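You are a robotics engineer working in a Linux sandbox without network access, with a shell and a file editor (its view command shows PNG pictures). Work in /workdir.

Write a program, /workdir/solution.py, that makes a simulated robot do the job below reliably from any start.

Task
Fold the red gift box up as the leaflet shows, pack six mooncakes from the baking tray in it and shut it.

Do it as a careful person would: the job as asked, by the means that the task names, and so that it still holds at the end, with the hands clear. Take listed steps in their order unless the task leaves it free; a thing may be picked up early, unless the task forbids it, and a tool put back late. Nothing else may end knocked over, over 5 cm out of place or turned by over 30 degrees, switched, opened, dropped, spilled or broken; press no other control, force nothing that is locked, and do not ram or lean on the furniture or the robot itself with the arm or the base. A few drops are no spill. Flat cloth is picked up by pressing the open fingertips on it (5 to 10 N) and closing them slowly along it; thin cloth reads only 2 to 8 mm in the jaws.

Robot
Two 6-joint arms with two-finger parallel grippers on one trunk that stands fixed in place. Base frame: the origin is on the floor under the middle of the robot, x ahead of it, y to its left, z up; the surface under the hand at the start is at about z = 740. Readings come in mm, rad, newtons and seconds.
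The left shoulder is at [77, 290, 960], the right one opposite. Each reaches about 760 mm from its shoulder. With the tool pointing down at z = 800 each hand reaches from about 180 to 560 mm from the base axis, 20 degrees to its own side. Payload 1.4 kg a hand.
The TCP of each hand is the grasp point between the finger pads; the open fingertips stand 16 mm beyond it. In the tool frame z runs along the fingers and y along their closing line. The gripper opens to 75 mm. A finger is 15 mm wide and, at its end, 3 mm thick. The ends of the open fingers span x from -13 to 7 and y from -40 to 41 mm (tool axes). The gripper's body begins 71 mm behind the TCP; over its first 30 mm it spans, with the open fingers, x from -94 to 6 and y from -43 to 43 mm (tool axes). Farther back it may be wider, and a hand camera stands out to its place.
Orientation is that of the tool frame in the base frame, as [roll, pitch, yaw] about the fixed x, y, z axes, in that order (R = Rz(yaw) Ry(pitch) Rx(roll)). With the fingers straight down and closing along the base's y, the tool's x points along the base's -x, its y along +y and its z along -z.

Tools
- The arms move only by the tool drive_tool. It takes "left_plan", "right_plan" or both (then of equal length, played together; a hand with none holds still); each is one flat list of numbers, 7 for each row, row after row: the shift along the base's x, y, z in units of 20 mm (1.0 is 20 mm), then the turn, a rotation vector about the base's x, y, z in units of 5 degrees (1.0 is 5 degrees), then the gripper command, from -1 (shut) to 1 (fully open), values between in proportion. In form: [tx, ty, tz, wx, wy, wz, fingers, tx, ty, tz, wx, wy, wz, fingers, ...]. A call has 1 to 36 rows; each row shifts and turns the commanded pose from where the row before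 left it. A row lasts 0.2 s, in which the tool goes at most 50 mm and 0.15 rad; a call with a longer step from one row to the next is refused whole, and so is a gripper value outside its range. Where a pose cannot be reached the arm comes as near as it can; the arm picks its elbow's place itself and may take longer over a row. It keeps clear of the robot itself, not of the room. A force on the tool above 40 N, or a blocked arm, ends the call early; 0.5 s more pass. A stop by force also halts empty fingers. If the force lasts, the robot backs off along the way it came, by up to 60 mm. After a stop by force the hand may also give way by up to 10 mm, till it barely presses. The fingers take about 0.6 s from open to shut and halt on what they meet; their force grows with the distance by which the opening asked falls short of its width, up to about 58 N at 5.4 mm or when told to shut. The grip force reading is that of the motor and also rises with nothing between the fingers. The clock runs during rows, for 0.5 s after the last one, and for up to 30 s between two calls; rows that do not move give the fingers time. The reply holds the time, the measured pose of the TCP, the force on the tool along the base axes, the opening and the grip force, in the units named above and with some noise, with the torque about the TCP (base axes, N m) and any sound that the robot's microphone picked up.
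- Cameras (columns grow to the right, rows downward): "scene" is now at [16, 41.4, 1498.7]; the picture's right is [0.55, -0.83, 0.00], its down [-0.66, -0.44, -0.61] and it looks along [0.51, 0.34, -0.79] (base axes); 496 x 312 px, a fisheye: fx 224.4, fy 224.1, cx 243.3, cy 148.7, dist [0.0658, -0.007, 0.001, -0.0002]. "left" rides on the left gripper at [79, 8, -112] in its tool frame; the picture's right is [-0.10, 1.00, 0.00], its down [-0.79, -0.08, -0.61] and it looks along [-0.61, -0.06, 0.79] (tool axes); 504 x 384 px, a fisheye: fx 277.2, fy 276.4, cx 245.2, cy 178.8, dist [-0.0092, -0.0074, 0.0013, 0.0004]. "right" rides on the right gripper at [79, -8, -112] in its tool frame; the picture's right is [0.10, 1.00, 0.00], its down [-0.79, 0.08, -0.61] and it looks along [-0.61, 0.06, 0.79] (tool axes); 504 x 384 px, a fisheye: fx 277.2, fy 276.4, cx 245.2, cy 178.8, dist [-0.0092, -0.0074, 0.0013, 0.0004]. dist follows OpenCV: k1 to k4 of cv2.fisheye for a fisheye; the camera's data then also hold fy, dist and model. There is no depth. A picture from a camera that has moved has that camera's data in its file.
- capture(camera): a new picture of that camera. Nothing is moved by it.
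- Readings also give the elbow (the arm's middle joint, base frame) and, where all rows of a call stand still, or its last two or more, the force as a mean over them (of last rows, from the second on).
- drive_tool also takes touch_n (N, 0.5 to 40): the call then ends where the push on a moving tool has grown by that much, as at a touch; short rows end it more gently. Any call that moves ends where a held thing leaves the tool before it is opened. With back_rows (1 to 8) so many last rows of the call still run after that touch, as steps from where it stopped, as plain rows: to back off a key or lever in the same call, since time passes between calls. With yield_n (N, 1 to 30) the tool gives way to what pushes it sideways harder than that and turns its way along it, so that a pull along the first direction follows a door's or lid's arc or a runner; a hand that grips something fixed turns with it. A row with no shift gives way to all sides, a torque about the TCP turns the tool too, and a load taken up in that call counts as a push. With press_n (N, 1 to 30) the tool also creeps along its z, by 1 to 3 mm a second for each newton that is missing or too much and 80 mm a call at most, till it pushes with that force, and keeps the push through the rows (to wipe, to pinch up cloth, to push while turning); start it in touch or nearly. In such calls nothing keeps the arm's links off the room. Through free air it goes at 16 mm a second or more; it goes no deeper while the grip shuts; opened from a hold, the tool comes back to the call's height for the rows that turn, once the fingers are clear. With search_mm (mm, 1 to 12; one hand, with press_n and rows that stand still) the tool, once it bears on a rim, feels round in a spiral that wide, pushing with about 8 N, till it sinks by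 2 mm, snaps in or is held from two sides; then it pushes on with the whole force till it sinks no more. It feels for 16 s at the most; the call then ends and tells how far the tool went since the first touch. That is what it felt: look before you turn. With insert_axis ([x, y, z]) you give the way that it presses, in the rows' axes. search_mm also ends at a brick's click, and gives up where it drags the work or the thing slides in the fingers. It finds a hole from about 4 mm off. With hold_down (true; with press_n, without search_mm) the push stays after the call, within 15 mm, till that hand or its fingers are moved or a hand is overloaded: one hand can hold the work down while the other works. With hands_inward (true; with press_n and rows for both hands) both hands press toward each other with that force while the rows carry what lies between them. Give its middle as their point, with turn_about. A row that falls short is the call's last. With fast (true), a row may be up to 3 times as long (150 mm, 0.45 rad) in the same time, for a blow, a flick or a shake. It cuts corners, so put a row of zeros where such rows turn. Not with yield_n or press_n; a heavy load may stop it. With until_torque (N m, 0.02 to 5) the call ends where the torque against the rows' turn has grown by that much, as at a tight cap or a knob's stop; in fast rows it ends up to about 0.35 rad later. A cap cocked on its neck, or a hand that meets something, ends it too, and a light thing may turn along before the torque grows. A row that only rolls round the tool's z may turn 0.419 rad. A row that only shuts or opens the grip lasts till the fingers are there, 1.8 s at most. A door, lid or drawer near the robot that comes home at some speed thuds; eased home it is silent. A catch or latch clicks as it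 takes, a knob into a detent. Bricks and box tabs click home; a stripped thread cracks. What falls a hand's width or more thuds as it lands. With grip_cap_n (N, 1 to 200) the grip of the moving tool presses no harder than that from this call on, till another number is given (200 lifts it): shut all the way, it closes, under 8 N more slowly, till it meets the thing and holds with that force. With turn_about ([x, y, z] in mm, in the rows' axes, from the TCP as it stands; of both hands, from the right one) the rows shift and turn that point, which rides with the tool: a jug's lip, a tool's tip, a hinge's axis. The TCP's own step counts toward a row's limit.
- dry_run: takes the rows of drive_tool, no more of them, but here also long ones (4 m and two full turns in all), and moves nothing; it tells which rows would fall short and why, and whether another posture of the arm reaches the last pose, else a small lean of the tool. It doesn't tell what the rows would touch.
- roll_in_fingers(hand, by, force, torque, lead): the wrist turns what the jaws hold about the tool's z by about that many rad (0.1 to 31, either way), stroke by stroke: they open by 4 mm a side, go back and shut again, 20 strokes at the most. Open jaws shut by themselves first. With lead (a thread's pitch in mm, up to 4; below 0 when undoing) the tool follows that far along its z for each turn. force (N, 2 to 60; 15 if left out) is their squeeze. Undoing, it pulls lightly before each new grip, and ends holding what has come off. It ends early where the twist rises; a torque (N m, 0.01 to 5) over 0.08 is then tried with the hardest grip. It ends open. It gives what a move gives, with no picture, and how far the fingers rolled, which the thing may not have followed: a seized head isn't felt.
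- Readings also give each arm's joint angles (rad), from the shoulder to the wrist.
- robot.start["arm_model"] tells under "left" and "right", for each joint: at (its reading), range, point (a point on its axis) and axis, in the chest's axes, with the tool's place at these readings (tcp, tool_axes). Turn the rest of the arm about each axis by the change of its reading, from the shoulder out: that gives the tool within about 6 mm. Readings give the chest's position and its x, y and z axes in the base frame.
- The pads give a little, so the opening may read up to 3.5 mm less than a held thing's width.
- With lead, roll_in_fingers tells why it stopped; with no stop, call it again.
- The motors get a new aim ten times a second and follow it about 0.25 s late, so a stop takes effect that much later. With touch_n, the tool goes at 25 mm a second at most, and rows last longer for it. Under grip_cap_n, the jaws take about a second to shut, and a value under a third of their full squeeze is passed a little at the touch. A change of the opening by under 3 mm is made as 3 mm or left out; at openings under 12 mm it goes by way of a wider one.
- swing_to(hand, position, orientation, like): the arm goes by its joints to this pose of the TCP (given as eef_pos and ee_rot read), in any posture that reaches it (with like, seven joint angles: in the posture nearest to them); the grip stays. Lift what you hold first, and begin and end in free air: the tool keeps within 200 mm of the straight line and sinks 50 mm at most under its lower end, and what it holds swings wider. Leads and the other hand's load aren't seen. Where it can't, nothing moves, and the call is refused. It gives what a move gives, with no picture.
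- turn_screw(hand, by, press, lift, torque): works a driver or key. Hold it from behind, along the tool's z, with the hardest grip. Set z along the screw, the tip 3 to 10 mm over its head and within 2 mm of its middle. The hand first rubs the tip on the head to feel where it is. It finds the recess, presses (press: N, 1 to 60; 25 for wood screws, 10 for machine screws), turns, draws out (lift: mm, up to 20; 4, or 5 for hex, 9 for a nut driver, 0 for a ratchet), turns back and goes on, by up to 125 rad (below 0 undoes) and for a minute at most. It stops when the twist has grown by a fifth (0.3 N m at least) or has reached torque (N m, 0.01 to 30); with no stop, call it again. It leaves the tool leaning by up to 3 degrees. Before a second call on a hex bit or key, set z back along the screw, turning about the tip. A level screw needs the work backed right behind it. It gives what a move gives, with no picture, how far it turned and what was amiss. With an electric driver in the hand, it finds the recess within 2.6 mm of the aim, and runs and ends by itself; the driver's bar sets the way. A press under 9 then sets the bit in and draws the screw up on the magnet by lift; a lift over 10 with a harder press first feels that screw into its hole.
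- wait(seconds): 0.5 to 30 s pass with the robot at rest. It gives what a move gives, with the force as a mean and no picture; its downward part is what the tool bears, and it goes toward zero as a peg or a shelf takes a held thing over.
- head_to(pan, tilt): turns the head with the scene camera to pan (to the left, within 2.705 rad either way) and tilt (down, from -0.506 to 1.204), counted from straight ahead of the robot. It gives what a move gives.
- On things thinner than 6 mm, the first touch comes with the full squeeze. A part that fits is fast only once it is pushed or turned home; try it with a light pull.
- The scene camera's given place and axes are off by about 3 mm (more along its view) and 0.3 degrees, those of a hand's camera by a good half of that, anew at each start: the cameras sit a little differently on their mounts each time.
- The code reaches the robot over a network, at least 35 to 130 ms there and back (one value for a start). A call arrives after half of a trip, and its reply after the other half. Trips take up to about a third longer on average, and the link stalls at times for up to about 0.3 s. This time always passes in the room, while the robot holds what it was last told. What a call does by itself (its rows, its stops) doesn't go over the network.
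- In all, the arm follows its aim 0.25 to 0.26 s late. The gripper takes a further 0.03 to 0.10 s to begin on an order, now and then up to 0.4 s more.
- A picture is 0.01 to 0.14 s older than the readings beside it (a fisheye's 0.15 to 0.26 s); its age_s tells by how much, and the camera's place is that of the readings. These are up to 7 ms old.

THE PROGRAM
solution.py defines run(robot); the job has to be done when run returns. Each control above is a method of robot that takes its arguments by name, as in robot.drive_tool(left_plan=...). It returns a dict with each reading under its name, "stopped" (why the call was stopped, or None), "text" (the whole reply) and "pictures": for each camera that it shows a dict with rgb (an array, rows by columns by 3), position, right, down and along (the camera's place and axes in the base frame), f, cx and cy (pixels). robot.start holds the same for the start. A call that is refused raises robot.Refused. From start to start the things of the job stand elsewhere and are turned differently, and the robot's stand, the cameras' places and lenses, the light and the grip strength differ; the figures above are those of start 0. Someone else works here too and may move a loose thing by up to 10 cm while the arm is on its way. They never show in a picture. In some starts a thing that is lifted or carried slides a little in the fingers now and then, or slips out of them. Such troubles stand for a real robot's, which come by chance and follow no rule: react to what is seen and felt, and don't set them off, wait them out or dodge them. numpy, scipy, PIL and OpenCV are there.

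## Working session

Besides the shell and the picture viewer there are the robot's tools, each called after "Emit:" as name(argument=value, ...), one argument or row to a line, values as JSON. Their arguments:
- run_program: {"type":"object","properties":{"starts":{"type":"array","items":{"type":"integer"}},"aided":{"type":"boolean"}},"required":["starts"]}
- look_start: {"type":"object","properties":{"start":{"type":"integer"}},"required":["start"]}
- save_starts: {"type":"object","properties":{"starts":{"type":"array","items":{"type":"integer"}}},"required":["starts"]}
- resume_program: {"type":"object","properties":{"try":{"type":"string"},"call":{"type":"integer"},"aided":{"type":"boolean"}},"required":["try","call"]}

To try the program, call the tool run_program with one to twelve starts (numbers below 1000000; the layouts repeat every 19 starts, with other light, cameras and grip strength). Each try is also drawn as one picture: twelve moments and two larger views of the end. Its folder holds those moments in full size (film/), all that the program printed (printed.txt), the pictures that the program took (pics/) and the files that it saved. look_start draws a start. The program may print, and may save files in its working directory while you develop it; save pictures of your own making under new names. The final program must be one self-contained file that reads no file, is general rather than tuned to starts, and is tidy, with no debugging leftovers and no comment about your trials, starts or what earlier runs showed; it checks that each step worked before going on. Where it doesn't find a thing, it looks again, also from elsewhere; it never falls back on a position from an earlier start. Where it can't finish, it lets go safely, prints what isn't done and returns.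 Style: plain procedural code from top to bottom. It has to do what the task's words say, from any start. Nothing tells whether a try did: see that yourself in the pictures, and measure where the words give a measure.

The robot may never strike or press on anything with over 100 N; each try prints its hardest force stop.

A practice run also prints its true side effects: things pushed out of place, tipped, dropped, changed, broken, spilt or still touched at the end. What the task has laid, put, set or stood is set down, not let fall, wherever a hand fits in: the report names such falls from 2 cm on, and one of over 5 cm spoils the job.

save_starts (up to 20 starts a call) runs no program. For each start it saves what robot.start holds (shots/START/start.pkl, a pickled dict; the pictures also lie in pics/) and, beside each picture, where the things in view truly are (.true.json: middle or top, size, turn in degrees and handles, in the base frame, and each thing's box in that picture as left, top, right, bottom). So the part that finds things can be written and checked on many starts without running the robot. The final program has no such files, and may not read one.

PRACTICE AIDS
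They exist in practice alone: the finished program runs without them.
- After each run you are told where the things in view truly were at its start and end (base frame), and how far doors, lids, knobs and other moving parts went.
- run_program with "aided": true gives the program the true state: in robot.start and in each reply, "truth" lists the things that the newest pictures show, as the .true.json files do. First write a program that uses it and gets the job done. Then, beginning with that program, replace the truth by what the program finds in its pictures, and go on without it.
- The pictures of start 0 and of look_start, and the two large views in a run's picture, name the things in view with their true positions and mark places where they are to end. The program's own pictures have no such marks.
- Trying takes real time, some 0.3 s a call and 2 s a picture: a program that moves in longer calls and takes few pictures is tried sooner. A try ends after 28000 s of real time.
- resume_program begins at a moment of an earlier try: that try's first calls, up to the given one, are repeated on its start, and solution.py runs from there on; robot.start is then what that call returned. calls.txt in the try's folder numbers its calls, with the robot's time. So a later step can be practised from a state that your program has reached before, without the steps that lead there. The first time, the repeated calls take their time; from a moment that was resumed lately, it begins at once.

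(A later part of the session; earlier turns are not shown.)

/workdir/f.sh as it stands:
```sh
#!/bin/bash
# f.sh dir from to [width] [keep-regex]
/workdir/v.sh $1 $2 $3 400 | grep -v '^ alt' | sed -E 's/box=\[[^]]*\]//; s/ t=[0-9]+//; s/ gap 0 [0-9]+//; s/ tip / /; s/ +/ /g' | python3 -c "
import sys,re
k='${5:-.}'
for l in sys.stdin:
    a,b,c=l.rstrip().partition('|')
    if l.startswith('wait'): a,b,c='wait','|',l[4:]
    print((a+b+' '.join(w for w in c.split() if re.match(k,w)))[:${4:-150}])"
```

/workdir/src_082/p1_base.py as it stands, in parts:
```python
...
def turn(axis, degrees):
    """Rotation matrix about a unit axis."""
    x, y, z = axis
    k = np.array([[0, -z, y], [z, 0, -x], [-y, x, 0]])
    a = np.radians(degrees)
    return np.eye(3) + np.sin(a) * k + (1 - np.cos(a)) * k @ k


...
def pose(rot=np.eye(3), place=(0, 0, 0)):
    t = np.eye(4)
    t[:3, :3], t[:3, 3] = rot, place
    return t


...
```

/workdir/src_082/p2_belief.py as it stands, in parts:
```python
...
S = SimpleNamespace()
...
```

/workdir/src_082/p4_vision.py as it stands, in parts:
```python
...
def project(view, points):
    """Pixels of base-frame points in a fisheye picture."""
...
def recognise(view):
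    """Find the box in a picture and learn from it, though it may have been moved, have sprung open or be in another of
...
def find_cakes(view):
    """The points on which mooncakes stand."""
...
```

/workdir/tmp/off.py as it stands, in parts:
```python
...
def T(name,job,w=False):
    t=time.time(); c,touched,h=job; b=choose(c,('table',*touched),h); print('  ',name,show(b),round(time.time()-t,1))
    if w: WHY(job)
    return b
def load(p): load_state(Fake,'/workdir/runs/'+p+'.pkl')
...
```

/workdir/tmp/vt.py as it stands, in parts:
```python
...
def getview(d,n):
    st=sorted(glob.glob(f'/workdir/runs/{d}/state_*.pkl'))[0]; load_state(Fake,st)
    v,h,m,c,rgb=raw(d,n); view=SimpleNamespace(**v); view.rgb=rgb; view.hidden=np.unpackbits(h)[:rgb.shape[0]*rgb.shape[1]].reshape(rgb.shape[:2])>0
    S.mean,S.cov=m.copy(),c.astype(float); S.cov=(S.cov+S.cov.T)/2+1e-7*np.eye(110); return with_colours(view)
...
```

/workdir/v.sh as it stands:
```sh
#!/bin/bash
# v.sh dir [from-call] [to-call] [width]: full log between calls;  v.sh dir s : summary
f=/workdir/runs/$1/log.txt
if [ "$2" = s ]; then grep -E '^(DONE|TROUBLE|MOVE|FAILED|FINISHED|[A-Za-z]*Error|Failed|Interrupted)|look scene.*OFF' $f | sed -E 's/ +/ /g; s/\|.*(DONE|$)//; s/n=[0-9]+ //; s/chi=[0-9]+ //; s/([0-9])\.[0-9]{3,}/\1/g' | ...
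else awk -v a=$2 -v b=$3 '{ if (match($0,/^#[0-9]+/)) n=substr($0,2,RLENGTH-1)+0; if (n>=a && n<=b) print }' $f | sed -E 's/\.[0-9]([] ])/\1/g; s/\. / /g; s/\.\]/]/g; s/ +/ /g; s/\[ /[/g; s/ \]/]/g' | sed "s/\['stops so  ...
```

```bash
cd /workdir; ./s.sh 082_start9 | cut -c1-200; ./f.sh 082_start9 520 690 170 'xx'
```

```text
#21 mrfs |  
#21 lls un | ls=12 
#40 lrs | ls=17 rs=12 
#53 flsu | ls=94 lbe=-38 lfe=-38 ~lfe=-2/-38
#91 frsu | rs=83 ~lfe=-1/-38
#128 flbei !phm@133 |  
#135 flbei un | ls=88 lbe=89 
#170 frbei | rs=74 rbe=90 
#194 flfei mv un | lfe=94 
#237 frfei | rfe=91 
#261 sfw | rs=84 front=24 
#273 rfwoe mv click, click un un | rs=89 lfe=90 front=89 top=90 inner=89 
#334 sbw un un | back=10 
#351 slw | lw=52 
#360 flw | lw=101 
#387 srw mv !phm@392 un un |  
#403 srw mv !phm@405 un un |  
#418 srw mv | rw=53 
#436 frw | rw=103 
#470 rbw !phm@475 |  ~top=19/90
#477 rbw | back=36 ~top=21/90
#496 ff | flap=51 ~back=43/34 ~lid=-10/-0
#507 mrfc mv un un |  ~front=99/89 ~top=32/90
#524 pm1 |  ~top=32/90
#545 pm1 |  ~top=36/90
#570 pm2 !swcs@587 |  ~top=36/90
#590 pm2 !chm@597 |  ~top=36/90
#600 pm2 !swcs@615 un un |  ~top=35/90
#637 pm2 !swcs@643 |  ~top=35/90
#658 pm2 !chm@661 |  ~top=35/90
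#676 pm2 !swcs@683 |  ~top=35/90
FAILED
#520 look left n=285 ok=0.92 chi=11 mis=-1522 box [382 150 38] err [-0 3 1] OFF front=99/89 top=32/90 |
#521 l [78 267 245] e [-1 -0 1] [] F [-2 0 -0] gap 75 0 |
UNSEEN {'left front ear': 8, 'right front ear': 8}
#522 r [-127 31 101] e [0 -1 0] [] F [-2 -0 0] gap 75 0 |
#523 look right n=205 ok=0.83 chi=2 mis=-1226 box [382 150 38] err [-0 3 1] OFF front=99/89 top=32/90 |
#524 r [-355 -316 243] e [0 2 -1] [] F [2 -0 0] gap 75 0 |
 place [385 150 38] 0 300
 place [345 170 38] 9 300
 place [405 110 38] 9 300
DONE making room for the cakes call 524 t 1207 |
===== packing mooncake 1
 place [385 150 38] 0 300
 place [345 170 38] 9 300
 place [405 110 38] 9 300
#525 r [-46 -430 90] e [-5 -0 0] [] F [-5 2 -0] gap 72 0 |
#528 r [-42 -433 46] e [-3 -0 0] [] F [2 -2 0] gap 65 0 |
#529 r [-42 -432 45] e [-3 0 -0] [] F [-1 -0 0] gap 65 0 |
#530 r [-40 -431 42] e [-1 1 -3] [] F [-5 2 -0] gap 65 0 |
#531 r [-35 -436 52] e [3 -3 6] [] F [1 -1 -0] gap 65 0 |
#532 r [-38 -432 45] e [0 0 -0] [] F [2 -2 -0] gap 65 0 |
#533 r [-41 -431 16] e [-2 1 1] [] F [1 -0 0] gap 65 0 |
#534 r [-41 -431 13] e [-2 1 -1] [] F [-0 0 1] gap 45 5 |
#535 r [15 0 73] e [-5 0 -3] [] F [-8 -3 -0] gap 45 5 |
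#536 look right n=100 ok=0.81 chi=1 mis=-267 box [382 149 38] err [-0 2 1] OFF front=99/89 top=32/90 |
#537 r [18 1 71] e [-1 0 -1] [] F [-2 -1 0] gap 45 5 |
#538 r [19 1 73] e [-0 1 0] [] F [-8 -2 -0] gap 45 6 |
#539 r [20 0 73] e [0 0 0] [] F [-5 -1 -2] gap 45 5 |
#540 r [16 0 11] e [-4 -0 -0] [] F [-2 -0 1] gap 45 6 |
 release, off by [-3 -2 -0]
#541 r [16 0 10] e [-4 0 -0] [] F [1 0 0] gap 55 0 |
#542 r [16 0 84] e [-3 -0 -7] [] F [-7 -1 -0] gap 55 0 |
#543 look right n=94 ok=0.86 chi=38 mis=-175 box [383 149 37] err [0 2 0] OFF front=99/89 top=32/90 |
 in box [15 0]
#544 r [-355 -316 246] e [-0 2 2] [] F [1 -0 0] gap 74 0 |
#545 look scene n=407 ok=1.00 chi=2 mis=5904 box [382 150 38] err [-0 3 1] OFF top=32/90 |
===== packing mooncake 1
 place [385 150 38] 0 300
 place [345 170 38] 9 300
 place [405 110 38] 9 300
#551 l [16 -2 90] e [-0 -2 1] [] F [-1 2 1] gap 72 0 |
#552 look left n=158 ok=0.95 chi=2 mis=-1831 box [382 150 38] err [-0 3 1] OFF top=32/90 |
#554 l [14 0 45] e [-1 -0 0] [] F [1 -2 -0] gap 65 0 |
#555 l [15 0 44] e [-0 0 -1] [] F [0 -1 0] gap 65 0 |
#556 l [14 1 44] e [-0 1 -0] [] F [-1 0 -0] gap 65 0 |
#557 l [17 -3 47] e [2 -3 1] [] F [0 0 0] gap 65 0 |
#558 l [16 -0 45] e [0 -1 0] [] F [0 -0 -0] gap 65 0 |
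#559 l [14 0 13] e [-1 0 0] [] F [0 0 1] gap 65 0 |
#560 l [14 0 12] e [-1 0 -1] [] F [-0 0 0] gap 46 6 |
#561 l [27 59 73] e [-0 -1 -3] [] F [1 -2 -0] gap 46 6 |
#562 look left n=115 ok=0.85 chi=3 mis=-1567 box [383 150 37] err [0 3 0] OFF top=33/90 |
#563 l [26 61 71] e [-1 1 -0] [] F [0 -1 -0] gap 46 6 |
#564 l [27 60 72] e [-0 0 0] [] F [-0 1 -0] gap 46 5 |
#565 l [26 60 11] e [-1 0 0] [] F [-1 1 2] gap 46 7 |
 release, off by [-1 -0 0]
#566 l [26 61 10] e [-1 1 -0] [] F [0 0 1] gap 55 0 |
#567 l [27 59 90] e [-0 -0 -1] [] F [-0 -0 -2] gap 55 0 |
#568 look left n=107 ok=0.92 chi=2 mis=-1613 box [382 151 38] err [-0 4 1] OFF top=36/90 inner=85/89 |
 in box [24 57]
#569 l [78 266 245] e [0 -0 0] [] F [1 -0 -1] gap 75 0 |
#570 look scene n=398 ok=0.99 chi=1 mis=5746 box [382 150 38] err [-0 3 1] OFF top=36/90 |
DONE packing mooncake 1 call 575 t 1343 |
===== packing mooncake 2
 place [385 150 38] 0 300
 place [345 170 38] 9 300
 place [425 150 28] 9 300
#576 r [36 -416 94] e [-2 -1 4] [] F [-3 1 -0] gap 71 0 |
#577 look right n=120 ok=0.97 chi=4 mis=-69 box [382 150 38] err [-0 3 1] |
#579 r [42 -418 49] e [-1 0 2] [] F [-2 1 0] gap 65 0 |
#580 r [40 -417 43] e [-3 1 -3] [] F [-2 1 -0] gap 65 0 |
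#581 r [43 -418 43] e [-1 0 -3] [] F [-4 2 1] gap 65 0 |
#582 r [42 -418 44] e [-1 0 -2] [] F [3 -2 -1] gap 65 0 |
#583 r [45 -418 48] e [1 0 1] [] F [-1 1 -1] gap 65 0 |
#584 r [42 -417 17] e [-2 1 2] [] F [-0 0 0] gap 65 0 |
#585 r [41 -416 14] e 0 F [1 0 -0] gap 42 13 stopped in row 11 (right hand): the held thing left the tool; the commanded pose is now the measured one |
#586 r [44 -418 18] e [0 0 3] [] F [-6 3 -0] gap 66 0 |
 release, off by [0 0 3]
#587 r [44 -418 17] e [0 0 2] [] F [-4 1 0] gap 54 0 |
TROUBLE a stroke was cut short
#588 r [9 -416 66] e [0 3 -7] [] F [6 -3 -1] gap 54 0 |
#589 r [-356 -319 245] e [-2 1 0] [] F [2 -1 1] gap 75 0 |
#590 look scene n=400 ok=0.99 chi=0 mis=5911 box [382 150 38] err [-0 3 1] OFF top=36/90 |
===== packing mooncake 2
 place [385 150 38] 0 300
 place [345 170 38] 9 300
 place [425 150 28] 9 300
#596 r [34 -416 94] e [1 -3 4] [] F [2 -1 1] gap 72 0 |
#597 look right n=120 ok=0.96 chi=2 mis=3 box [382 150 38] err [-0 3 1] |
TROUBLE the cake has moved
#599 r [-354 -318 241] e [0 1 -3] [] F [2 -2 0] gap 75 0 |
#600 look scene n=400 ok=0.99 chi=0 mis=5870 box [382 150 38] err [-0 3 1] OFF top=36/90 |
===== packing mooncake 2
 place [385 150 38] 0 300
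 place [345 170 38] 9 300
 place [405 110 38] 9 300
#606 r [35 -412 93] e [-0 -2 3] [] F [-6 2 0] gap 72 0 |
#607 look right n=122 ok=0.94 chi=2 mis=-72 box [382 150 38] err [-1 3 1] |
#609 r [40 -413 43] e [-2 1 -3] [] F [0 -0 0] gap 65 0 |
#610 r [40 -413 44] e [-2 0 -2] [] F [-3 1 0] gap 65 0 |
#611 r [42 -414 46] e [-0 -0 -0] [] F [-4 2 0] gap 65 0 |
#612 r [45 -414 49] e [2 -0 3] [] F [-5 2 0] gap 65 0 |
#613 r [40 -413 40] e [-2 0 -6] [] F [5 -3 -1] gap 65 0 |
#614 r [42 -413 16] e [-1 0 2] [] F [-3 2 1] gap 65 0 |
#615 r [42 -413 17] e [-0 1 2] [] F [0 -1 1] gap 45 1 |
TROUBLE a stroke was cut short
#616 r [4 -409 63] e [-3 5 -10] [] F [6 -3 -2] gap 45 0 |
#617 r [-356 -317 243] e [-1 2 -0] [] F [1 -1 1] gap 74 0 |
#618 look scene n=402 ok=1.00 chi=0 mis=5910 box [382 150 38] err [-0 3 1] OFF top=36/90 |
#625 l [-37 60 132] e [-1 3 -1] [] F [1 -0 1] gap 75 0 |
#626 look left n=261 ok=0.95 chi=2 mis=-2307 box [382 150 38] err [-0 3 1] OFF top=35/90 inner=85/89 |
#627 l [81 265 244] e [1 -1 -0] [] F [3 -1 0] gap 75 0 |
#628 r [-81 -20 123] e [3 1 2] [] F [4 0 1] gap 74 0 |
#629 look right n=146 ok=0.98 chi=1 mis=-409 box [382 150 38] err [-0 3 1] OFF top=36/90 inner=85/89 |
#630 r [-353 -318 244] e [1 1 -0] [] F [1 -0 0] gap 74 0 |
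UNSEEN {'left front ear': np.float64(8.0)}
#632 l [-80 121 121] e [0 0 -0] [] F [1 -1 0] gap 75 0 |
#633 look left n=279 ok=0.95 chi=1 mis=-1584 box [382 150 38] err [-0 3 1] OFF top=35/90 |
#634 l [78 266 243] e [-0 -1 -0] [] F [-2 0 -1] gap 75 0 |
UNSEEN {'left front ear': 8}
#635 r [-132 31 102] e [2 0 1] [] F [-2 -1 0] gap 74 0 |
#636 look right n=187 ok=0.97 chi=2 mis=-1682 box [382 150 38] err [-0 3 1] OFF top=35/90 |
#637 r [-354 -317 244] e [0 2 -0] [] F [1 0 -0] gap 74 0 |
===== packing mooncake 2
 place [385 150 38] 0 200
 place [345 170 38] 9 200
 place [425 150 48] 9 200
#638 r [-55 -355 89] e [-3 -1 0] [] F [-1 -0 -0] gap 74 0 |
#639 look right n=105 ok=0.98 chi=2 mis=25 box [382 150 38] err [-0 3 1] |
#641 r [-50 -355 46] e [-0 0 -0] [] F [2 -1 0] gap 65 0 |
#642 r [-50 -355 14] e [-0 1 0] [] F [-0 0 1] gap 65 0 |
#643 r [-50 -355 14] e 0 F [0 -0 0] gap 45 0 stopped in row 10 (right hand): the held thing left the tool; the commanded pose is now the measured one |
TROUBLE a stroke was cut short
#644 r [-83 -342 69] e [0 1 -2] [] F [4 -1 -2] gap 45 0 |
#645 r [-355 -318 244] e [0 1 0] [] F [1 0 -2] gap 74 0 |
#646 look scene n=403 ok=1.00 chi=0 mis=5869 box [382 150 37] err [-0 3 0] OFF top=35/90 |
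#653 l [-36 59 133] e [-0 1 -0] [] F [0 3 0] gap 75 0 |
#654 look left n=258 ok=0.95 chi=4 mis=-2355 box [382 150 38] err [-0 3 1] OFF top=35/90 inner=85/89 |
#655 l [77 266 239] e [-1 -0 -4] [] F [0 -0 -1] gap 75 0 |
#656 r [-85 -23 124] e [-1 -1 2] [] F [-1 -0 -0] gap 74 0 |
#657 look right n=145 ok=0.99 chi=1 mis=-350 box [382 150 38] err [-0 3 1] OFF top=35/90 inner=85/89 |
#658 r [-353 -319 244] e [1 0 -0] [] F [2 -1 0] gap 74 0 |
===== packing mooncake 2
 place [385 150 38] 0 200
 place [345 170 38] 9 200
 place [405 110 38] 9 200
#660 r [-12 -403 93] e [-1 -1 3] [] F [0 -0 0] gap 71 0 |
#661 look right n=101 ok=0.98 chi=2 mis=-25 box [382 150 38] err [-0 3 1] |
TROUBLE the cake has moved
#663 r [-354 -319 246] e [0 1 1] [] F [2 -1 0] gap 74 0 |
#664 look scene n=398 ok=1.00 chi=0 mis=5854 box [382 150 38] err [-0 3 1] OFF top=35/90 |
#671 l [-36 58 133] e [-0 1 -0] [] F [0 1 0] gap 75 0 |
#672 look left n=253 ok=0.94 chi=1 mis=-2262 box [382 150 38] err [-0 3 1] OFF top=35/90 inner=85/89 |
#673 l [78 266 244] e [-0 -1 0] [] F [0 -0 -2] gap 75 0 |
#674 r [-83 -24 124] e [1 -2 2] [] F [0 0 0] gap 74 0 |
#675 look right n=144 ok=0.99 chi=1 mis=-296 box [382 150 38] err [-0 3 1] OFF top=35/90 inner=85/89 |
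#676 r [-354 -319 245] e [0 -0 0] [] F [1 -1 1] gap 74 0 |
===== packing mooncake 2
 place [385 150 38] 0 200
 place [345 170 38] 9 200
 place [425 150 48] 9 200
#678 r [-9 -400 93] e [0 -2 3] [] F [-0 -0 1] gap 71 0 |
#679 look right n=153 ok=0.99 chi=1 mis=-11 box [382 150 38] err [-0 3 1] |
#681 r [-1 -404 46] e [-0 0 0] [] F [0 0 0] gap 67 0 |
#682 r [-2 -404 16] e [-0 1 1] [] F [1 -1 1] gap 67 0 |
#683 r [-2 -404 16] e [-0 1 1] [] F [-0 -0 1] gap 45 0 |
TROUBLE a stroke was cut short
#684 r [-37 -401 67] e [0 3 -5] [] F [3 -1 -1] gap 45 0 |
#685 r [-356 -321 241] e [-1 -1 -2] [] F [0 -1 0] gap 75 0 |
#686 look scene n=403 ok=1.00 chi=0 mis=5897 box [382 150 38] err [-0 3 1] OFF top=35/90 |
```

```bash
cd /workdir/runs/082_start9; ls | grep -v '^[vw]' | head -40; python3 -c "
import cv2,numpy as np
ims=[cv2.imread(f) for f in ['v577_right.jpg','v597_right.jpg','v639_right.jpg','v679_right.jpg']]
ims=[cv2.resize(i,None,fx=.6,fy=.6,interpolation=cv2.INTER_AREA) for i in ims]
cv2.imwrite('/workdir/tmp/a.png',np.vstack([np.hstack(ims[:2]),np.hstack(ims[2:])]))"; cat /workdir/tmp/vt.py
```

```text
calls.txt
film
film.png
log.txt
pics
printed.txt
solution.py
state_131.pkl
state_170.pkl
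state_197.pkl
state_21.pkl
state_237.pkl
state_264.pkl
state_275.pkl
state_334.pkl
state_351.pkl
state_362.pkl
state_390.pkl
state_40.pkl
state_438.pkl
state_473.pkl
state_499.pkl
state_509.pkl
state_524.pkl
state_56.pkl
state_575.pkl
state_94.pkl
exec(open('/workdir/tmp/off.py').read())
sys.path.insert(0,'/workdir/tmp'); from wl import raw
def getview(d,n):
    st=sorted(glob.glob(f'/workdir/runs/{d}/state_*.pkl'))[0]; load_state(Fake,st)
    v,h,m,c,rgb=raw(d,n); view=SimpleNamespace(**v); view.rgb=rgb; view.hidden=np.unpackbits(h)[:rgb.shape[0]*rgb.shape[1]].reshape(rgb.shape[:2])>0
    S.mean,S.cov=m.copy(),c.astype(float); S.cov=(S.cov+S.cov.T)/2+1e-7*np.eye(110); return with_colours(view)
def draw(view,fit):
    im=cv2.resize(view.rgb[:,:,::-1],None,fx=2,fy=2,interpolation=cv2.INTER_CUBIC)
    for p,ok,l in zip(fit.pixels,fit.agree,fit.line): cv2.circle(im,tuple(np.round(2*p+.5).astype(int)),2,((255,255,0) if l else (0,255,0)) if ok else ((255,0,255) if l else (0,255,255)),-1)
    return im
def offs(t,lim=4): return ' '.join(f'{short(k)}={v:.0f}/{t[k]:.0f}' for k,v in bends().items() if k in t and abs(v-t[k])>lim)
def pics(d,cam=('left','right')): return [int(os.path.basename(f)[1:4]) for f in sorted(glob.glob(f'/workdir/runs/{d}/w*.pkl')) if any(c in f for c in cam)]
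```

View /workdir/tmp/a.png

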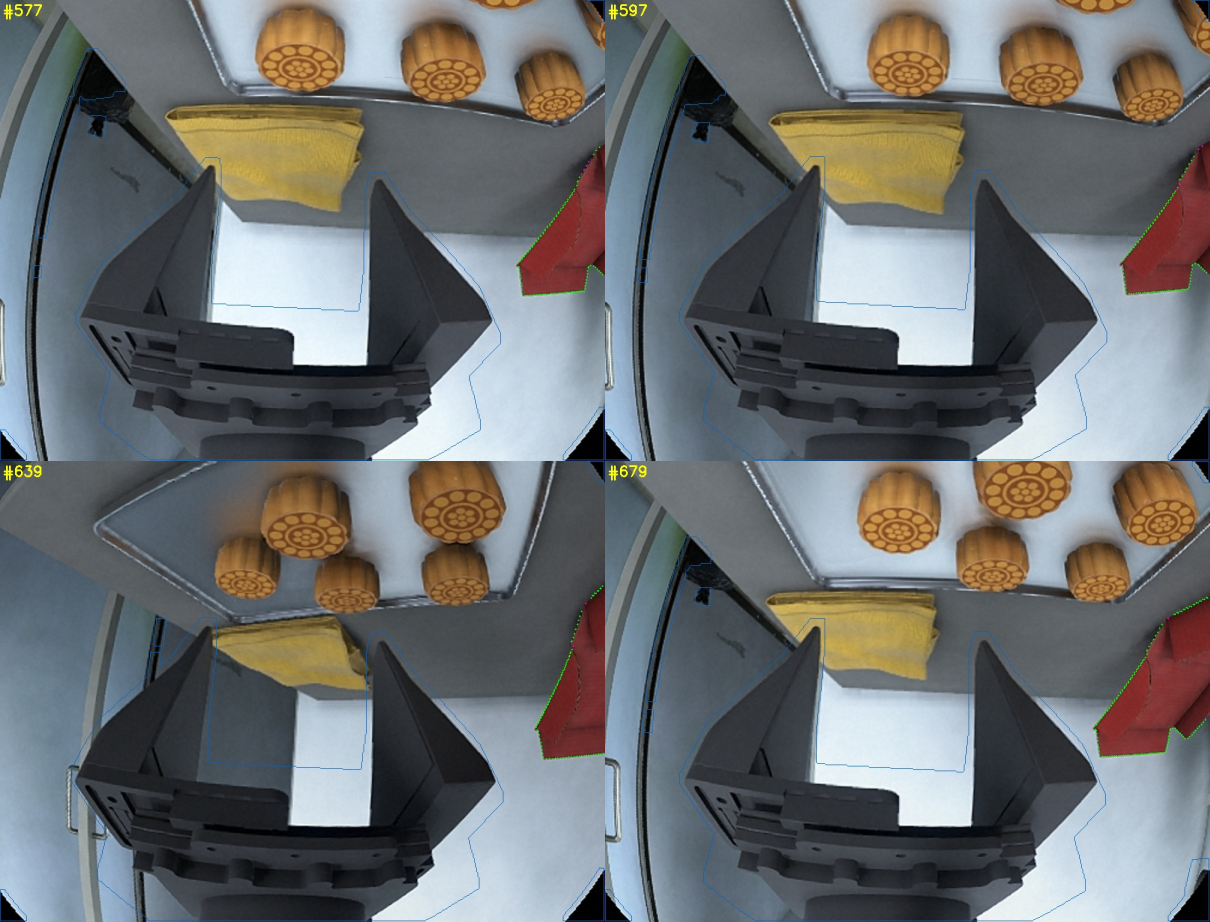

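```bash
cd /workdir/tmp; cat off.py | head -40; cat > t7.py <<'E'
exec(open('/workdir/tmp/vt.py').read())
for n in (526,545,552,570,577,590,597,600,607,618,639,646,661,679,686):
    try: v=getview('082_start9',n)
    except Exception as e: print(n,'none'); continue
    S.now=dict(S.now); recognise(v)
    c=find_cakes(v); T=np.array(v.cakes)
    print(n,v.name,'cam',v.pose[:3,3],' '.join(f"{np.round(T[np.argmin(np.linalg.norm(T[:,:2]-f[:2],axis=1))]).astype(int)}e{np.round(f[:2]-T[np.argmin(np.linalg.norm(T[:,:2]-f[:2],axis=1))][:2]).astype(int)}" for f in sorted(c,key=lambda f:-f[0])))
E
OMP_NUM_THREADS=1 python3 t7.py
```

```text
import sys, os, time, pickle
os.chdir('/workdir/tmp')
exec(open('/workdir/solution.py').read())
class Fake:
    start = pickle.load(open('/workdir/shots/3/start.pkl','rb'))
begin(Fake)
def setbox(x,y,yaw,**a):
    S.mean[[0,1,5]]=x,y,yaw; S.mean[BENDS]=0
    for k,v in a.items():
        for i,c in enumerate(CREASES):
            if c==k or c.endswith(' '+k): S.mean[BENDS.start+i]=v
from collections import Counter
def why(hand, path, touched):
    arm=S.arm[hand]; q=joints_for(arm,np.array([p.tool for p in path]))
    low = np.maximum(arm.range[:, 0], (-180, -180, 25, -180, 10, -180)); high = np.minimum(arm.range[:, 1], (180, 180, 180, 180, 170, 180))
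    m=np.stack([q-low,high-q])
    if m.min()<5:
        i=np.unravel_index(m.argmin(),m.shape); return f"J{i[2]+1}{'-+'[i[0]]}", m.min()-5
    names=["table",*PANELS,*S.things]; worst=(99,)
    for k,p in enumerate(path):
        c=arm_spheres(hand,p.tool[None],p.width)
        blocks=[block(pose(place=(0, 0, TABLE - 500)), (4000, 4000, 1000)), *box_blocks(p.angles), *S.things.values()]
        g=distances(c,blocks)[0]; near=[n in touched for n in names]; g[:FINGER_ENDS,near]=np.inf; g[:50,near]+=8
        i=np.unravel_index(g.argmin(),g.shape); part='tip' if i[0]<34 else 'fing' if i[0]<50 else 'body' if i[0]<71 else 'cam' if i[0]<74 else 'link'
        worst=min(worst,(g.min(),f'{names[i[1]]}/{part}@{k}'))
        a=aim_for(hand,q[k],0,p.push); ca=arm_spheres(hand,a[None],p.width)
        worst=min(worst,(distances(c,BODY)[:,:-3].min()-5,f'plate@{k}'),(distances(ca,BODY)[:,:-3].min()-8,f'plateaim@{k}'),(room_from_robot(c)-4.9,'self'),(room_from_robot(ca)-7.9,'selfaim'))
        if slack(arm,joints_for(arm,a))<1.5: return 'aimslack',0
    return ('ok ' if worst[0]>=2 else '')+worst[1], worst[0]
def WHY(job):
    S.blocks={}
    for h in HANDS:
        c=Counter(); best={}
        for cost,st in job[0]:
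            r,v=why(h,st(),('table',*job[1])); c[r]+=1; best[r]=max(best.get(r,-999),v)
        print('     ',h,*[f"{k}:{n},{round(float(np.min(best[k])))}" for k,n in sorted(c.items(),key=lambda e:-best[e[0]])[:5]])
def T(name,job,w=False):
    t=time.time(); c,touched,h=job; b=choose(c,('table',*touched),h); print('  ',name,show(b),round(time.time()-t,1))
    if w: WHY(job)
    return b
526 right cam [ 492.4 -246.2  914. ] [ 668 -163  756]e[3 9] [ 614 -221  756]e[3 6] [ 610 -108  756]e[2 7] [ 555 -166  756]e[0 5] [552 -53 756]e[1 7]
545 scene cam [   8.2   24.3 1492.4] [ 668 -163  756]e[-5  8] [ 555 -166  756]e[-4  6] [552 -53 756]e[-6  6] [ 497 -111  756]e[-4  5] [396 156 755]e[0 5]
552 left cam [320.1 165.7 959.5] [ 555 -166  756]e[0 8] [ 497 -111  756]e[-2 10] [396 156 755]e[-1  4]
570 scene cam [   8.4   24.4 1492.7] [ 668 -163  756]e[-3  8] [ 555 -166  756]e[-3  7] [ 497 -111  756]e[-5  5] [369 208 755]e[-1  5]
577 right cam [ 564.5 -251.1  879.6] [ 668 -163  756]e[4 8] [ 610 -108  756]e[2 8] [552 -53 756]e[0 8]
590 scene cam [   8.4   24.6 1492.8] [ 555 -166  756]e[-3  7] [ 497 -111  756]e[-5  5] [369 208 755]e[-1  5]
597 right cam [ 561.6 -252.1  879.9] [ 664 -160  756]e[ 8 10] [ 610 -108  756]e[ 6 11] [552 -53 756]e[3 9]
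600 scene cam [   8.5   24.6 1493. ] [ 664 -160  756]e[-4  7] [ 610 -108  756]e[-5  5] [ 555 -166  756]e[-2  7] [ 497 -111  756]e[-5  5] [369 208 755]e[-2  5]
607 right cam [ 560.4 -248.8  879.7] [ 664 -160  756]e[4 8] [ 610 -108  756]e[3 9] [552 -53 756]e[0 8]
618 scene cam [   8.3   24.7 1493. ] [ 610 -108  756]e[-4  6] [552 -53 756]e[-6  5] [ 497 -111  756]e[-4  5] [369 208 755]e[-2  5]
639 right cam [ 427.4 -217.3  877.3] [ 623 -179  756]e[3 6] [ 610 -108  756]e[4 7] [ 555 -166  756]e[4 4] [552 -53 756]e[2 7] [ 497 -111  756]e[1 5]
646 scene cam [   8.3   24.7 1493.1] [ 610 -108  756]e[-4  7] [552 -53 756]e[-6  4] [ 497 -111  756]e[-3  5] [369 208 755]e[-1  5]
661 right cam [ 501.9 -251.2  879. ] [ 623 -179  756]e[7 8] [ 610 -108  756]e[ 6 10] [552 -53 756]e[4 9]
679 right cam [ 518.  -266.8  879.1] [ 623 -179  756]e[5 7] [ 610 -108  756]e[4 9] [552 -53 756]e[2 8] [ 497 -111  756]e[2 5]
686 scene cam [   8.4   24.8 1493.3] [ 616 -176  756]e[-3  9] [ 610 -108  756]e[-4  7] [ 497 -111  756]e[-5  5] [369 208 755]e[-2  5]
```

```bash
cd /workdir; ./s.sh 082_start13 | cut -c1-150; ./f.sh 082_start13 178 212 170 '(rbe|rs|back)=' | grep -v place | head -50
```

```text
#19 mrfs mv |  
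#25 lls !phm@33 un |  
#40 lls !phm@42 un |  
#47 lls | ls=12 
#60 lrs | ls=17 rs=12 
#76 flsu | ls=88 lbe=-14 lfe=-14 
#113 frsu | rs=84 
#153 flbei | ls=82 lbe=90 
#180 frbei !swcs@200 un | rbe=5 
#208 frbei !swcs@228 un un | rbe=18 
#239 frbei | rs=79 rbe=70 
#263 flfei mv | lfe=94 
#299 frfei | rfe=90 
#326 sfw | rs=84 front=31 
#338 rfwoe mv !swcs@381 un un | ls=88 lfe=90 front=52 inner=24 top=56 ~top=70/56 ~inner=6/24
#394 rfwoe !swcs@412 un un | inner=32 ~top=67/57 ~inner=6/32
#426 rfwoe !phm@429 |  ~top=66/57 ~inner=20/32
#431 rfwoe !phm@434 |  ~top=24/57 ~inner=67/32
#436 rfwoe !phm@438 |  ~top=19/57 ~inner=73/32
#440 rfwoe !swcs@463 un un |  ~top=10/56 ~inner=72/31
FAILED
#178 l [99 52 86] e [-0 1 -0] [89] F [-0 -0 -1] |rs=83
#179 r [-39 -66 97] e [-2 -0 -5] [] F [3 0 -0] |rs=83
#181 l [42 215 244] e [0 0 -0] [] F [0 -0 -1] gap 75 0 |rs=83
#182 r [-411 -359 244] e [-1 0 -0] [] F [1 -0 -0] gap 74 0 |
#183 look scene n=249 ok=1.00 chi=1 mis=3483 box [383 217 39] err [-5 -1 -0] |
#180 look left n=128 ok=0.98 chi=8 mis=-904 box [384 217 40] err [-4 -1 0] |rs=83
DONE folding the left back ear in call 183 t 432 |
===== folding the right back ear in
PLAN 0 sweep l (123, -143) z[0 -0 -1]x[-1 -0 -0] hold ((-42, 0),) z[0 0 -0]x[0 -0 -0]
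#184 r [-41 5 105] e [1 0 3] [] F [-2 -1 0] |rs=83
#185 look right n=166 ok=0.99 chi=4 mis=397 box [383 216 40] err [-5 -2 0] |rs=83
#187 r [-43 12 8] e [-0 6 3] [] F [-4 -1 18] |rs=83
#188 l [124 -141 101] e [1 -0 4] [] F [-4 4 -0] |rs=83
#189 look left n=81 ok=1.00 chi=2 mis=-649 box [381 215 40] err [-7 -3 0] |rs=83
#191 l [123 -132 18] e [0 0 2] [-1] F [0 0 1] |rbe=-1 rs=83
#192 l [126 -109 16] e [3 0 3] [-1] F [4 -5 -0] |rbe=5 rs=84
#193 l [131 -93 16] e [-1 3 1] [15] F [-6 6 0] |rbe=12 rs=91
#194 l [123 -91 17] e [2 -3 2] [30] F [4 -6 1] |rbe=17 rs=96
#195 l [119 -90 17] e [9 -11 3] [46] F [8 -9 -0] |rbe=17 back=-2 rs=102
#196 l [119 -88 16] e [9 -11 3] [46] F [1 -2 0] |rbe=17 back=-2 rs=102
#197 l [119 -89 16] e [9 -11 4] [46] F [-1 0 1] |rbe=17 back=-2 rs=102
#198 l [117 -88 19] e [13 -27 5] [62] F [4 -5 -0] |rbe=18 back=-4 rs=108
#199 l [119 -77 18] e [12 -23 6] [62] F [6 -7 1] |rbe=18 back=-4 rs=106
#200 l [118 -76 17] e [12 -22 6] [62] F [5 -7 1] |rbe=18 back=-4 rs=106
TROUBLE a stroke was cut short
#201 l [131 -63 83] e [-0 -1 -1] [] F [-0 -0 -1] |rbe=5 rs=84
#202 l [45 214 245] e [-0 -0 0] [] F [3 -1 1] gap 75 0 |rs=84
#203 r [-64 -3 65] e [-3 1 -6] [] F [3 1 -1] |rs=84
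#204 r [-411 -354 243] e [-2 0 -0] [] F [1 -1 -0] gap 75 0 |
#205 look scene n=248 ok=1.00 chi=2 mis=3514 box [378 219 43] err [-4 -2 0] |
UNSEEN {'right back ear': np.float64(5.5)}
#206 l [79 -58 122] e [0 0 1] [] F [-2 2 -0] gap 75 0 |rbe=5 rs=84
#207 look left n=146 ok=0.99 chi=6 mis=-1250 box [377 220 42] err [-4 -1 -0] |rbe=5 rs=84
#208 l [58 205 245] e [1 0 1] [] F [1 -0 0] gap 75 0 |
===== folding the right back ear in
PLAN 0 sweep l (123, -143) z[0 -0 -1]x[-1 0 -0] hold ((-42, 0),) z[0 0 -1]x[0 1 0]
#209 r [-38 -2 102] e [3 -2 2] [] F [-4 -1 -0] |rs=84
#210 look right n=173 ok=0.99 chi=2 mis=-423 box [377 220 42] err [-4 -1 -0] |rs=84
#212 r [-42 2 6] e [-0 2 3] [] F [1 1 15] |rs=84
```

```bash
cd /workdir; ./s.sh 082_start7 | cut -c1-150; ./f.sh 082_start7 317 340 170 '(rbe|rs|back)=' | grep -v place | head -40
```

```text
#19 mrfs |  
#19 lls mv | ls=12 
#40 lrs mv mv | ls=17 rs=12 
#70 flsu | ls=88 lbe=-17 lfe=-17 
#109 frsu | rs=16 
#141 frsu |  
#175 frsu |  
#209 frsu |  
#243 frsu | rs=84 
#292 flbei | ls=82 lbe=88 
#319 frbei !swcs@340 un |  
#348 frbei | rs=79 rbe=92 
#380 flfei un | lfe=96 
#414 frfei | rs=74 rfe=94 
#442 sfw | rs=84 front=31 
#454 rfwoe mv !swcs@511 un un | ls=89 lfe=90 rfe=88 front=52 inner=25 top=53 ~inner=38/25
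#524 rfwoe un un | rs=89 front=90 inner=107 top=70 ~top=80/70 ~inner=92/107
#572 pth !phm@574 |  ~top=11/70 ~inner=89/107
#576 pth |  ~top=84/73 ~inner=96/107
#588 pth |  ~top=84/71 ~inner=96/109
#602 pth !phm@606 un un |  ~top=83/70 ~inner=96/108
#615 sbw !phm@617 |  ~top=50/70 ~lfe=120/90
#619 rfwoe !phm@621 |  ~top=46/70 ~inner=54/108
#623 sbw un un | back=24 ~top=42/70 ~inner=52/107
#640 slw mv | lw=54 back=20 
#658 flw !phm@662 un un |  ~top=54/70 ~inner=55/106 ~rfe=100/90
#683 flw | front=52 inner=63 top=53 lid=4 
#716 rfwoe mv !swcs@759 un un | lfe=96 rfe=95 
#771 rfwoe !swcs@802 un un | front=45 
#814 rfwoe !phm@816 |  ~inner=29/63
FAILED
#317 l [97 50 81] e [-2 -0 -5] [89] F [-0 0 -2] |rs=84
#318 r [1 -62 98] e [-2 1 -5] [] F [6 2 -1] |rs=84
#320 l [20 201 243] e [-0 -2 -0] [] F [-1 -0 -2] gap 74 0 |rs=84
#321 r [-464 -342 247] e [-1 0 0] [] F [2 -1 1] gap 74 0 |
#322 look scene n=258 ok=1.00 chi=1 mis=4095 box [402 248 43] err [-6 7 0] |
#319 look left n=129 ok=0.98 chi=8 mis=-1121 box [403 248 43] err [-6 7 0] |rs=84
DONE folding the left back ear in call 322 t 734 |rs=16
===== folding the right back ear in
PLAN 0 sweep l (123, -143) z[-0 -0 -0]x[-1 -0 -0] hold ((-42, 66),) z[0 0 -0]x[-0 0 0]
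#323 r [-41 69 105] e [1 -1 3] [] F [-5 -2 -0] |rs=84
#324 look right n=211 ok=0.99 chi=3 mis=-1211 box [402 248 43] err [-6 7 0] |rs=84
#326 r [-43 71 10] e [-0 0 5] [] F [0 -0 17] |rs=84
#327 l [124 -138 100] e [2 -0 1] [] F [-6 7 -0] |
#328 look left n=85 ok=0.96 chi=4 mis=-348 box [403 247 43] err [-5 6 0] |
#330 l [123 -140 17] e [0 -1 -1] [-1] F [3 -2 0] |rbe=-1
#331 l [129 -116 12] e [2 1 -1] [-1] F [-4 5 1] |rbe=2
#332 l [129 -100 15] e [6 -1 1] [14] F [-0 0 0] |rbe=12
#333 l [119 -91 8] e [-2 -4 -7] [30] F [6 -10 -1] |rbe=15 rs=101
#334 l [125 -86 16] e [-1 -1 -3] [30] F [-3 -0 -1] |rbe=14 rs=98
#335 l [122 -85 19] e [6 -9 -1] [46] F [3 -4 -1] |rbe=15 rs=102
#336 l [123 -84 19] e [7 -9 0] [46] F [1 -3 -0] |rbe=15 back=-2 rs=102
#337 l [123 -84 19] e [7 -9 2] [46] F [4 -5 1] |rbe=15 back=-2 rs=102
#338 l [120 -82 20] e [15 -20 3] [62] F [8 -9 1] |rbe=16 back=-4 rs=108
#339 l [121 -80 19] e [14 -24 5] [62] F [7 -8 4] |rbe=16 back=-4 rs=109
#340 l [120 -80 18] e [13 -26 6] [62] F [-2 -1 3] |rbe=16 back=-4 rs=109
TROUBLE a stroke was cut short
```

```bash
cd /workdir/tmp; cat > t8.py <<'E'
exec(open('/workdir/tmp/vt.py').read())
ims=[]
for n in (552,577,639,679):
    v=getview('082_start9',n); S.now=dict(S.now); recognise(v)
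    c=find_cakes(v); K=5
    im=cv2.resize(v.rgb[:,:,::-1],None,fx=K,fy=K,interpolation=cv2.INTER_CUBIC)
    f=min(c,key=lambda f:np.linalg.norm(f-v.pose[:3,3]))
    ring=np.array([turn(Z,a)[0] for a in range(0,360,6)])
    for r,h,col in ((24.5,0,(0,255,0)),(24.5,25,(255,0,0))):
        for p in project(v,f+r*ring+h*Z): cv2.circle(im,tuple(np.round(K*p+(K-1)/2).astype(int)),2,col,-1)
    m=np.round(K*project(v,f+12*Z)).astype(int); im=cv2.copyMakeBorder(im,300,300,300,300,0)
    ims.append(im[m[1]+30:m[1]+570,m[0]+30:m[0]+570])
cv2.imwrite('a.png',np.vstack([np.hstack(ims[:2]),np.hstack(ims[2:])]))
E
OMP_NUM_THREADS=1 python3 t8.py; python3 -c "
import json;d=json.load(open('/workdir/shots/3/pics/000_scene.true.json'))
for t in (d if isinstance(d,list) else d['things']):
    if t['name'] in('mooncake','baking tray'): print(t)" | head -3 | cut -c1-400
```

```text
{'name': 'mooncake', 'centre': [305.0, -79.0, 756.0], 'size': [49.0, 49.0, 25.0], 'yaw': 96.0, 'tilt': 0, 'foot_top_z': [744.0, 769.0], 'box': [247, 243, 261, 259]}
{'name': 'mooncake', 'centre': [394.0, -149.0, 756.0], 'size': [49.0, 49.0, 25.0], 'yaw': 147.0, 'tilt': 0, 'foot_top_z': [744.0, 769.0], 'box': [263, 219, 277, 232]}
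{'name': 'mooncake', 'centre': [464.0, -61.0, 756.0], 'size': [49.0, 49.0, 25.0], 'yaw': 164.0, 'tilt': 0, 'foot_top_z': [744.0, 769.0], 'box': [237, 205, 249, 219]}
```

View /workdir/tmp/a.png

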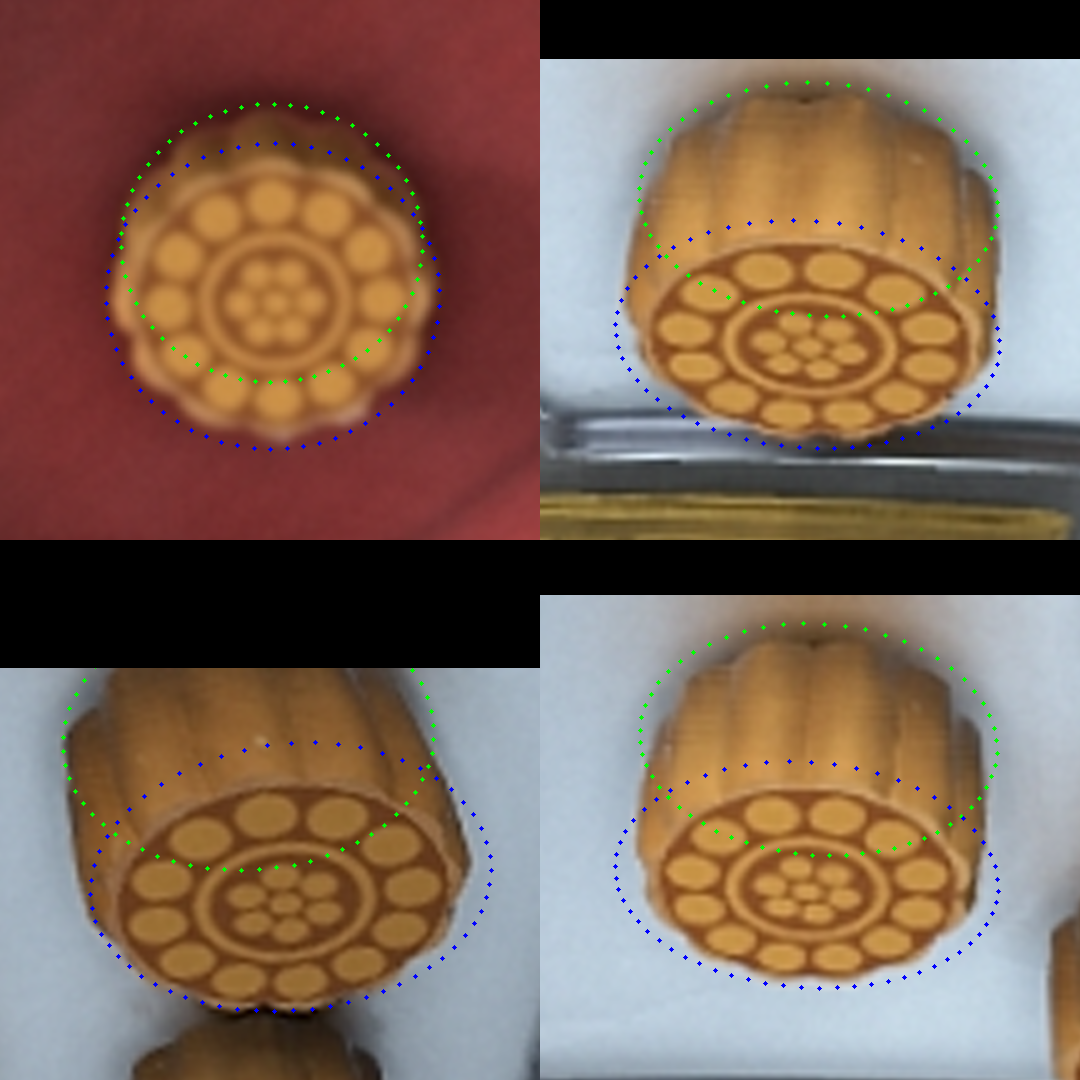

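```bash
cd /workdir; sed -n '583,588p;641,644p' runs/082_start9/calls.txt | cut -c1-260; ./f.sh 082_start9 283 322 150 '(front|top|inner|lfe|rfe)=' | grep -v place | cut -c1-150
```

```text
583 1373.0 s drive_tool
584 1374.3 s drive_tool
585 1377.0 s drive_tool
586 1377.8 s drive_tool
587 1379.6 s drive_tool
588 1381.3 s drive_tool
641 1516.6 s drive_tool
642 1518.0 s drive_tool
643 1520.7 s drive_tool
644 1522.5 s drive_tool
#283 l [-120 304 244] e [-1 -1 1] [] F [1 -0 -1] gap 75 0 |
#284 look scene n=298 ok=0.99 chi=1 mis=6323 box [444 131 9] err [-1 4 0] |
#285 l [36 103 105] e [1 1 2] [] F [-4 1 -0] gap 50 0 |
#286 look left n=141 ok=0.98 chi=5 mis=-1440 box [444 131 9] err [-0 4 0] |
#288 l [34 99 20] e [-0 -2 2] [] F [0 -0 0] gap 50 0 |
#289 l [34 99 18] e [-1 -1 0] [] F [-0 -0 2] gap 1 58 |
#290 l [35 101 19] e [-0 -0 1] [90] F [2 -1 14] gap 1 57 |
#291 r [-198 -39 76] e [-3 -3 -1] [] F [-2 -3 -0] gap 14 0 |
#292 look right n=142 ok=0.97 chi=8 mis=-1501 box [443 130 9] err [-2 6 0] OFF top=-3/1 |
#294 r [-182 -20 22] e [-0 2 0] [26, 0, 1] F [-4 -0 2] gap 14 0 |inner=1 top=1 front=25
#295 r [-172 -20 39] e [-2 2 -3] [39, 0, 1] F [-2 0 -0] gap 14 0 |inner=2 top=2 front=35
#296 r [-151 -20 59] e [2 4 -1] [52, 0, 1] F [-4 -1 -1] gap 14 0 |inner=5 top=6 front=49
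#297 r [-132 -23 76] e [2 4 0] [64, 0, 1] F [-7 -5 -1] gap 14 0 |inner=5 top=6 front=60
#298 r [-113 -23 83] e [-0 4 0] [77, 0, 1] F [-4 -3 -1] gap 14 0 |inner=5 top=6 front=71
#299 r [-85 -24 88] e [4 8 3] [90, 0, 1] F [-3 -0 -1] gap 14 0 |inner=5 top=6 front=87
#300 r [-74 -25 86] e [3 9 3] [90, 15, 1] F [-7 -2 0] gap 14 0 |inner=9 top=11 front=91 rfe=92
#301 r [-75 -26 86] e [0 9 7] [90, 30, 1] F [-4 0 3] gap 26 0 |inner=11 top=14 front=91 rfe=93 lfe=97
#302 r [-72 -27 81] e [3 9 9] [90, 45, 1] F [-2 1 6] gap 38 0 |inner=13 top=27 front=91 rfe=95 lfe=100
#303 r [-69 -27 73] e [9 8 8] [90, 60, 1] F [0 2 5] gap 50 0 |inner=14 top=43 front=91 rfe=96 lfe=102
#304 r [-69 -26 58] e [13 9 1] [90, 75, 1] F [1 1 5] gap 62 0 |top=68 inner=13 front=91 rfe=98 lfe=95
#305 r [-71 -25 56] e [12 9 6] [90, 90, 1] F [1 1 4] gap 62 0 |top=73 inner=13 front=90 rfe=98
#306 r [-69 -27 48] e [8 8 2] [90, 90, 16] F [-2 -2 5] gap 51 0 |top=92 inner=12 front=84 rfe=91
#307 r [-67 -27 48] e [8 8 10] [90, 90, 31] F [-4 -2 7] gap 43 0 |top=93 inner=12 front=82
#308 r [-66 -26 48] e [8 8 10] [90, 90, 31] F [2 2 10] gap 43 0 |top=92 inner=15 front=82
#309 r [-67 -27 46] e [7 8 8] [90, 90, 31] F [-4 -2 10] gap 43 0 |top=90 inner=21 front=83
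#310 r [-72 -28 64] e [-2 -0 -1] [90, 70, 1] F [0 1 3] gap 59 0 |inner=11 top=74 front=80 lfe=92
#311 r [-71 -28 49] e [-2 -0 -3] [90, 90, 1] F [-1 -0 5] gap 62 0 |top=92 inner=14 front=81 rfe=92 lfe=92
#312 r [-68 -28 47] e [-3 -0 3] [90, 90, 16] F [-4 -1 8] gap 55 0 |top=90 inner=19 front=82 rfe=92 lfe=92
#313 r [-60 -28 43] e [1 -0 7] [90, 90, 31] F [-2 -2 7] gap 47 0 |top=88 inner=21 front=88 rfe=98 lfe=98
#314 r [-61 -26 38] e [2 0 2] [90, 90, 31] F [4 2 10] gap 47 0 |top=83 inner=34 front=90 rfe=95 lfe=100
#315 r [-63 -27 33] e [1 0 -2] [90, 90, 31] F [0 0 6] gap 27 1 |top=98 inner=39 front=90 rfe=91 lfe=91
#316 r [-63 -28 4] e [2 -0 -5] [90, 84, 60, 90, 90, 90, 90] F [3 1 12] gap 27 2 |inner=61 front=89 top=97 rfe=90 lfe=91
#317 r [-70 -30 4] e [-4 -2 -5] [90, 84, 60, 90, 90, 90, 90] F [-3 -1 13] gap 8 51 |front=90 inner=108 top=72 rfe=90 lfe=90
#318 r [-79 -30 4] e [-11 -2 -5] [90, 84, 60, 90, 90, 90, 90] F [-0 1 12] gap 22 0 |front=90 inner=106 top=74 rfe=90 lfe=90
#319 r [-77 -27 63] e [-4 0 -5] [90, 84, 96, 90, 90, 90, 90] F [-1 -2 -1] gap 25 0 |top=77 inner=102 front=90 rfe=90 lfe=90
#320 r [-77 -27 63] e [-4 1 -4] [90, 84, 96, 90, 90, 90, 90] F [1 1 -0] gap 4 0 |top=77 inner=102 front=90 rfe=90 lfe=90
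HEARD 321 click, click
#321 r [-74 -25 55] e [-1 2 1] [90, 84, 96, 90, 90, 90, 90] F [-0 0 21] gap 4 0 |top=88 inner=91 front=90 rfe=90 lfe=90
wait|top=90 front=90 inner=90 rfe=90 lfe=90
```

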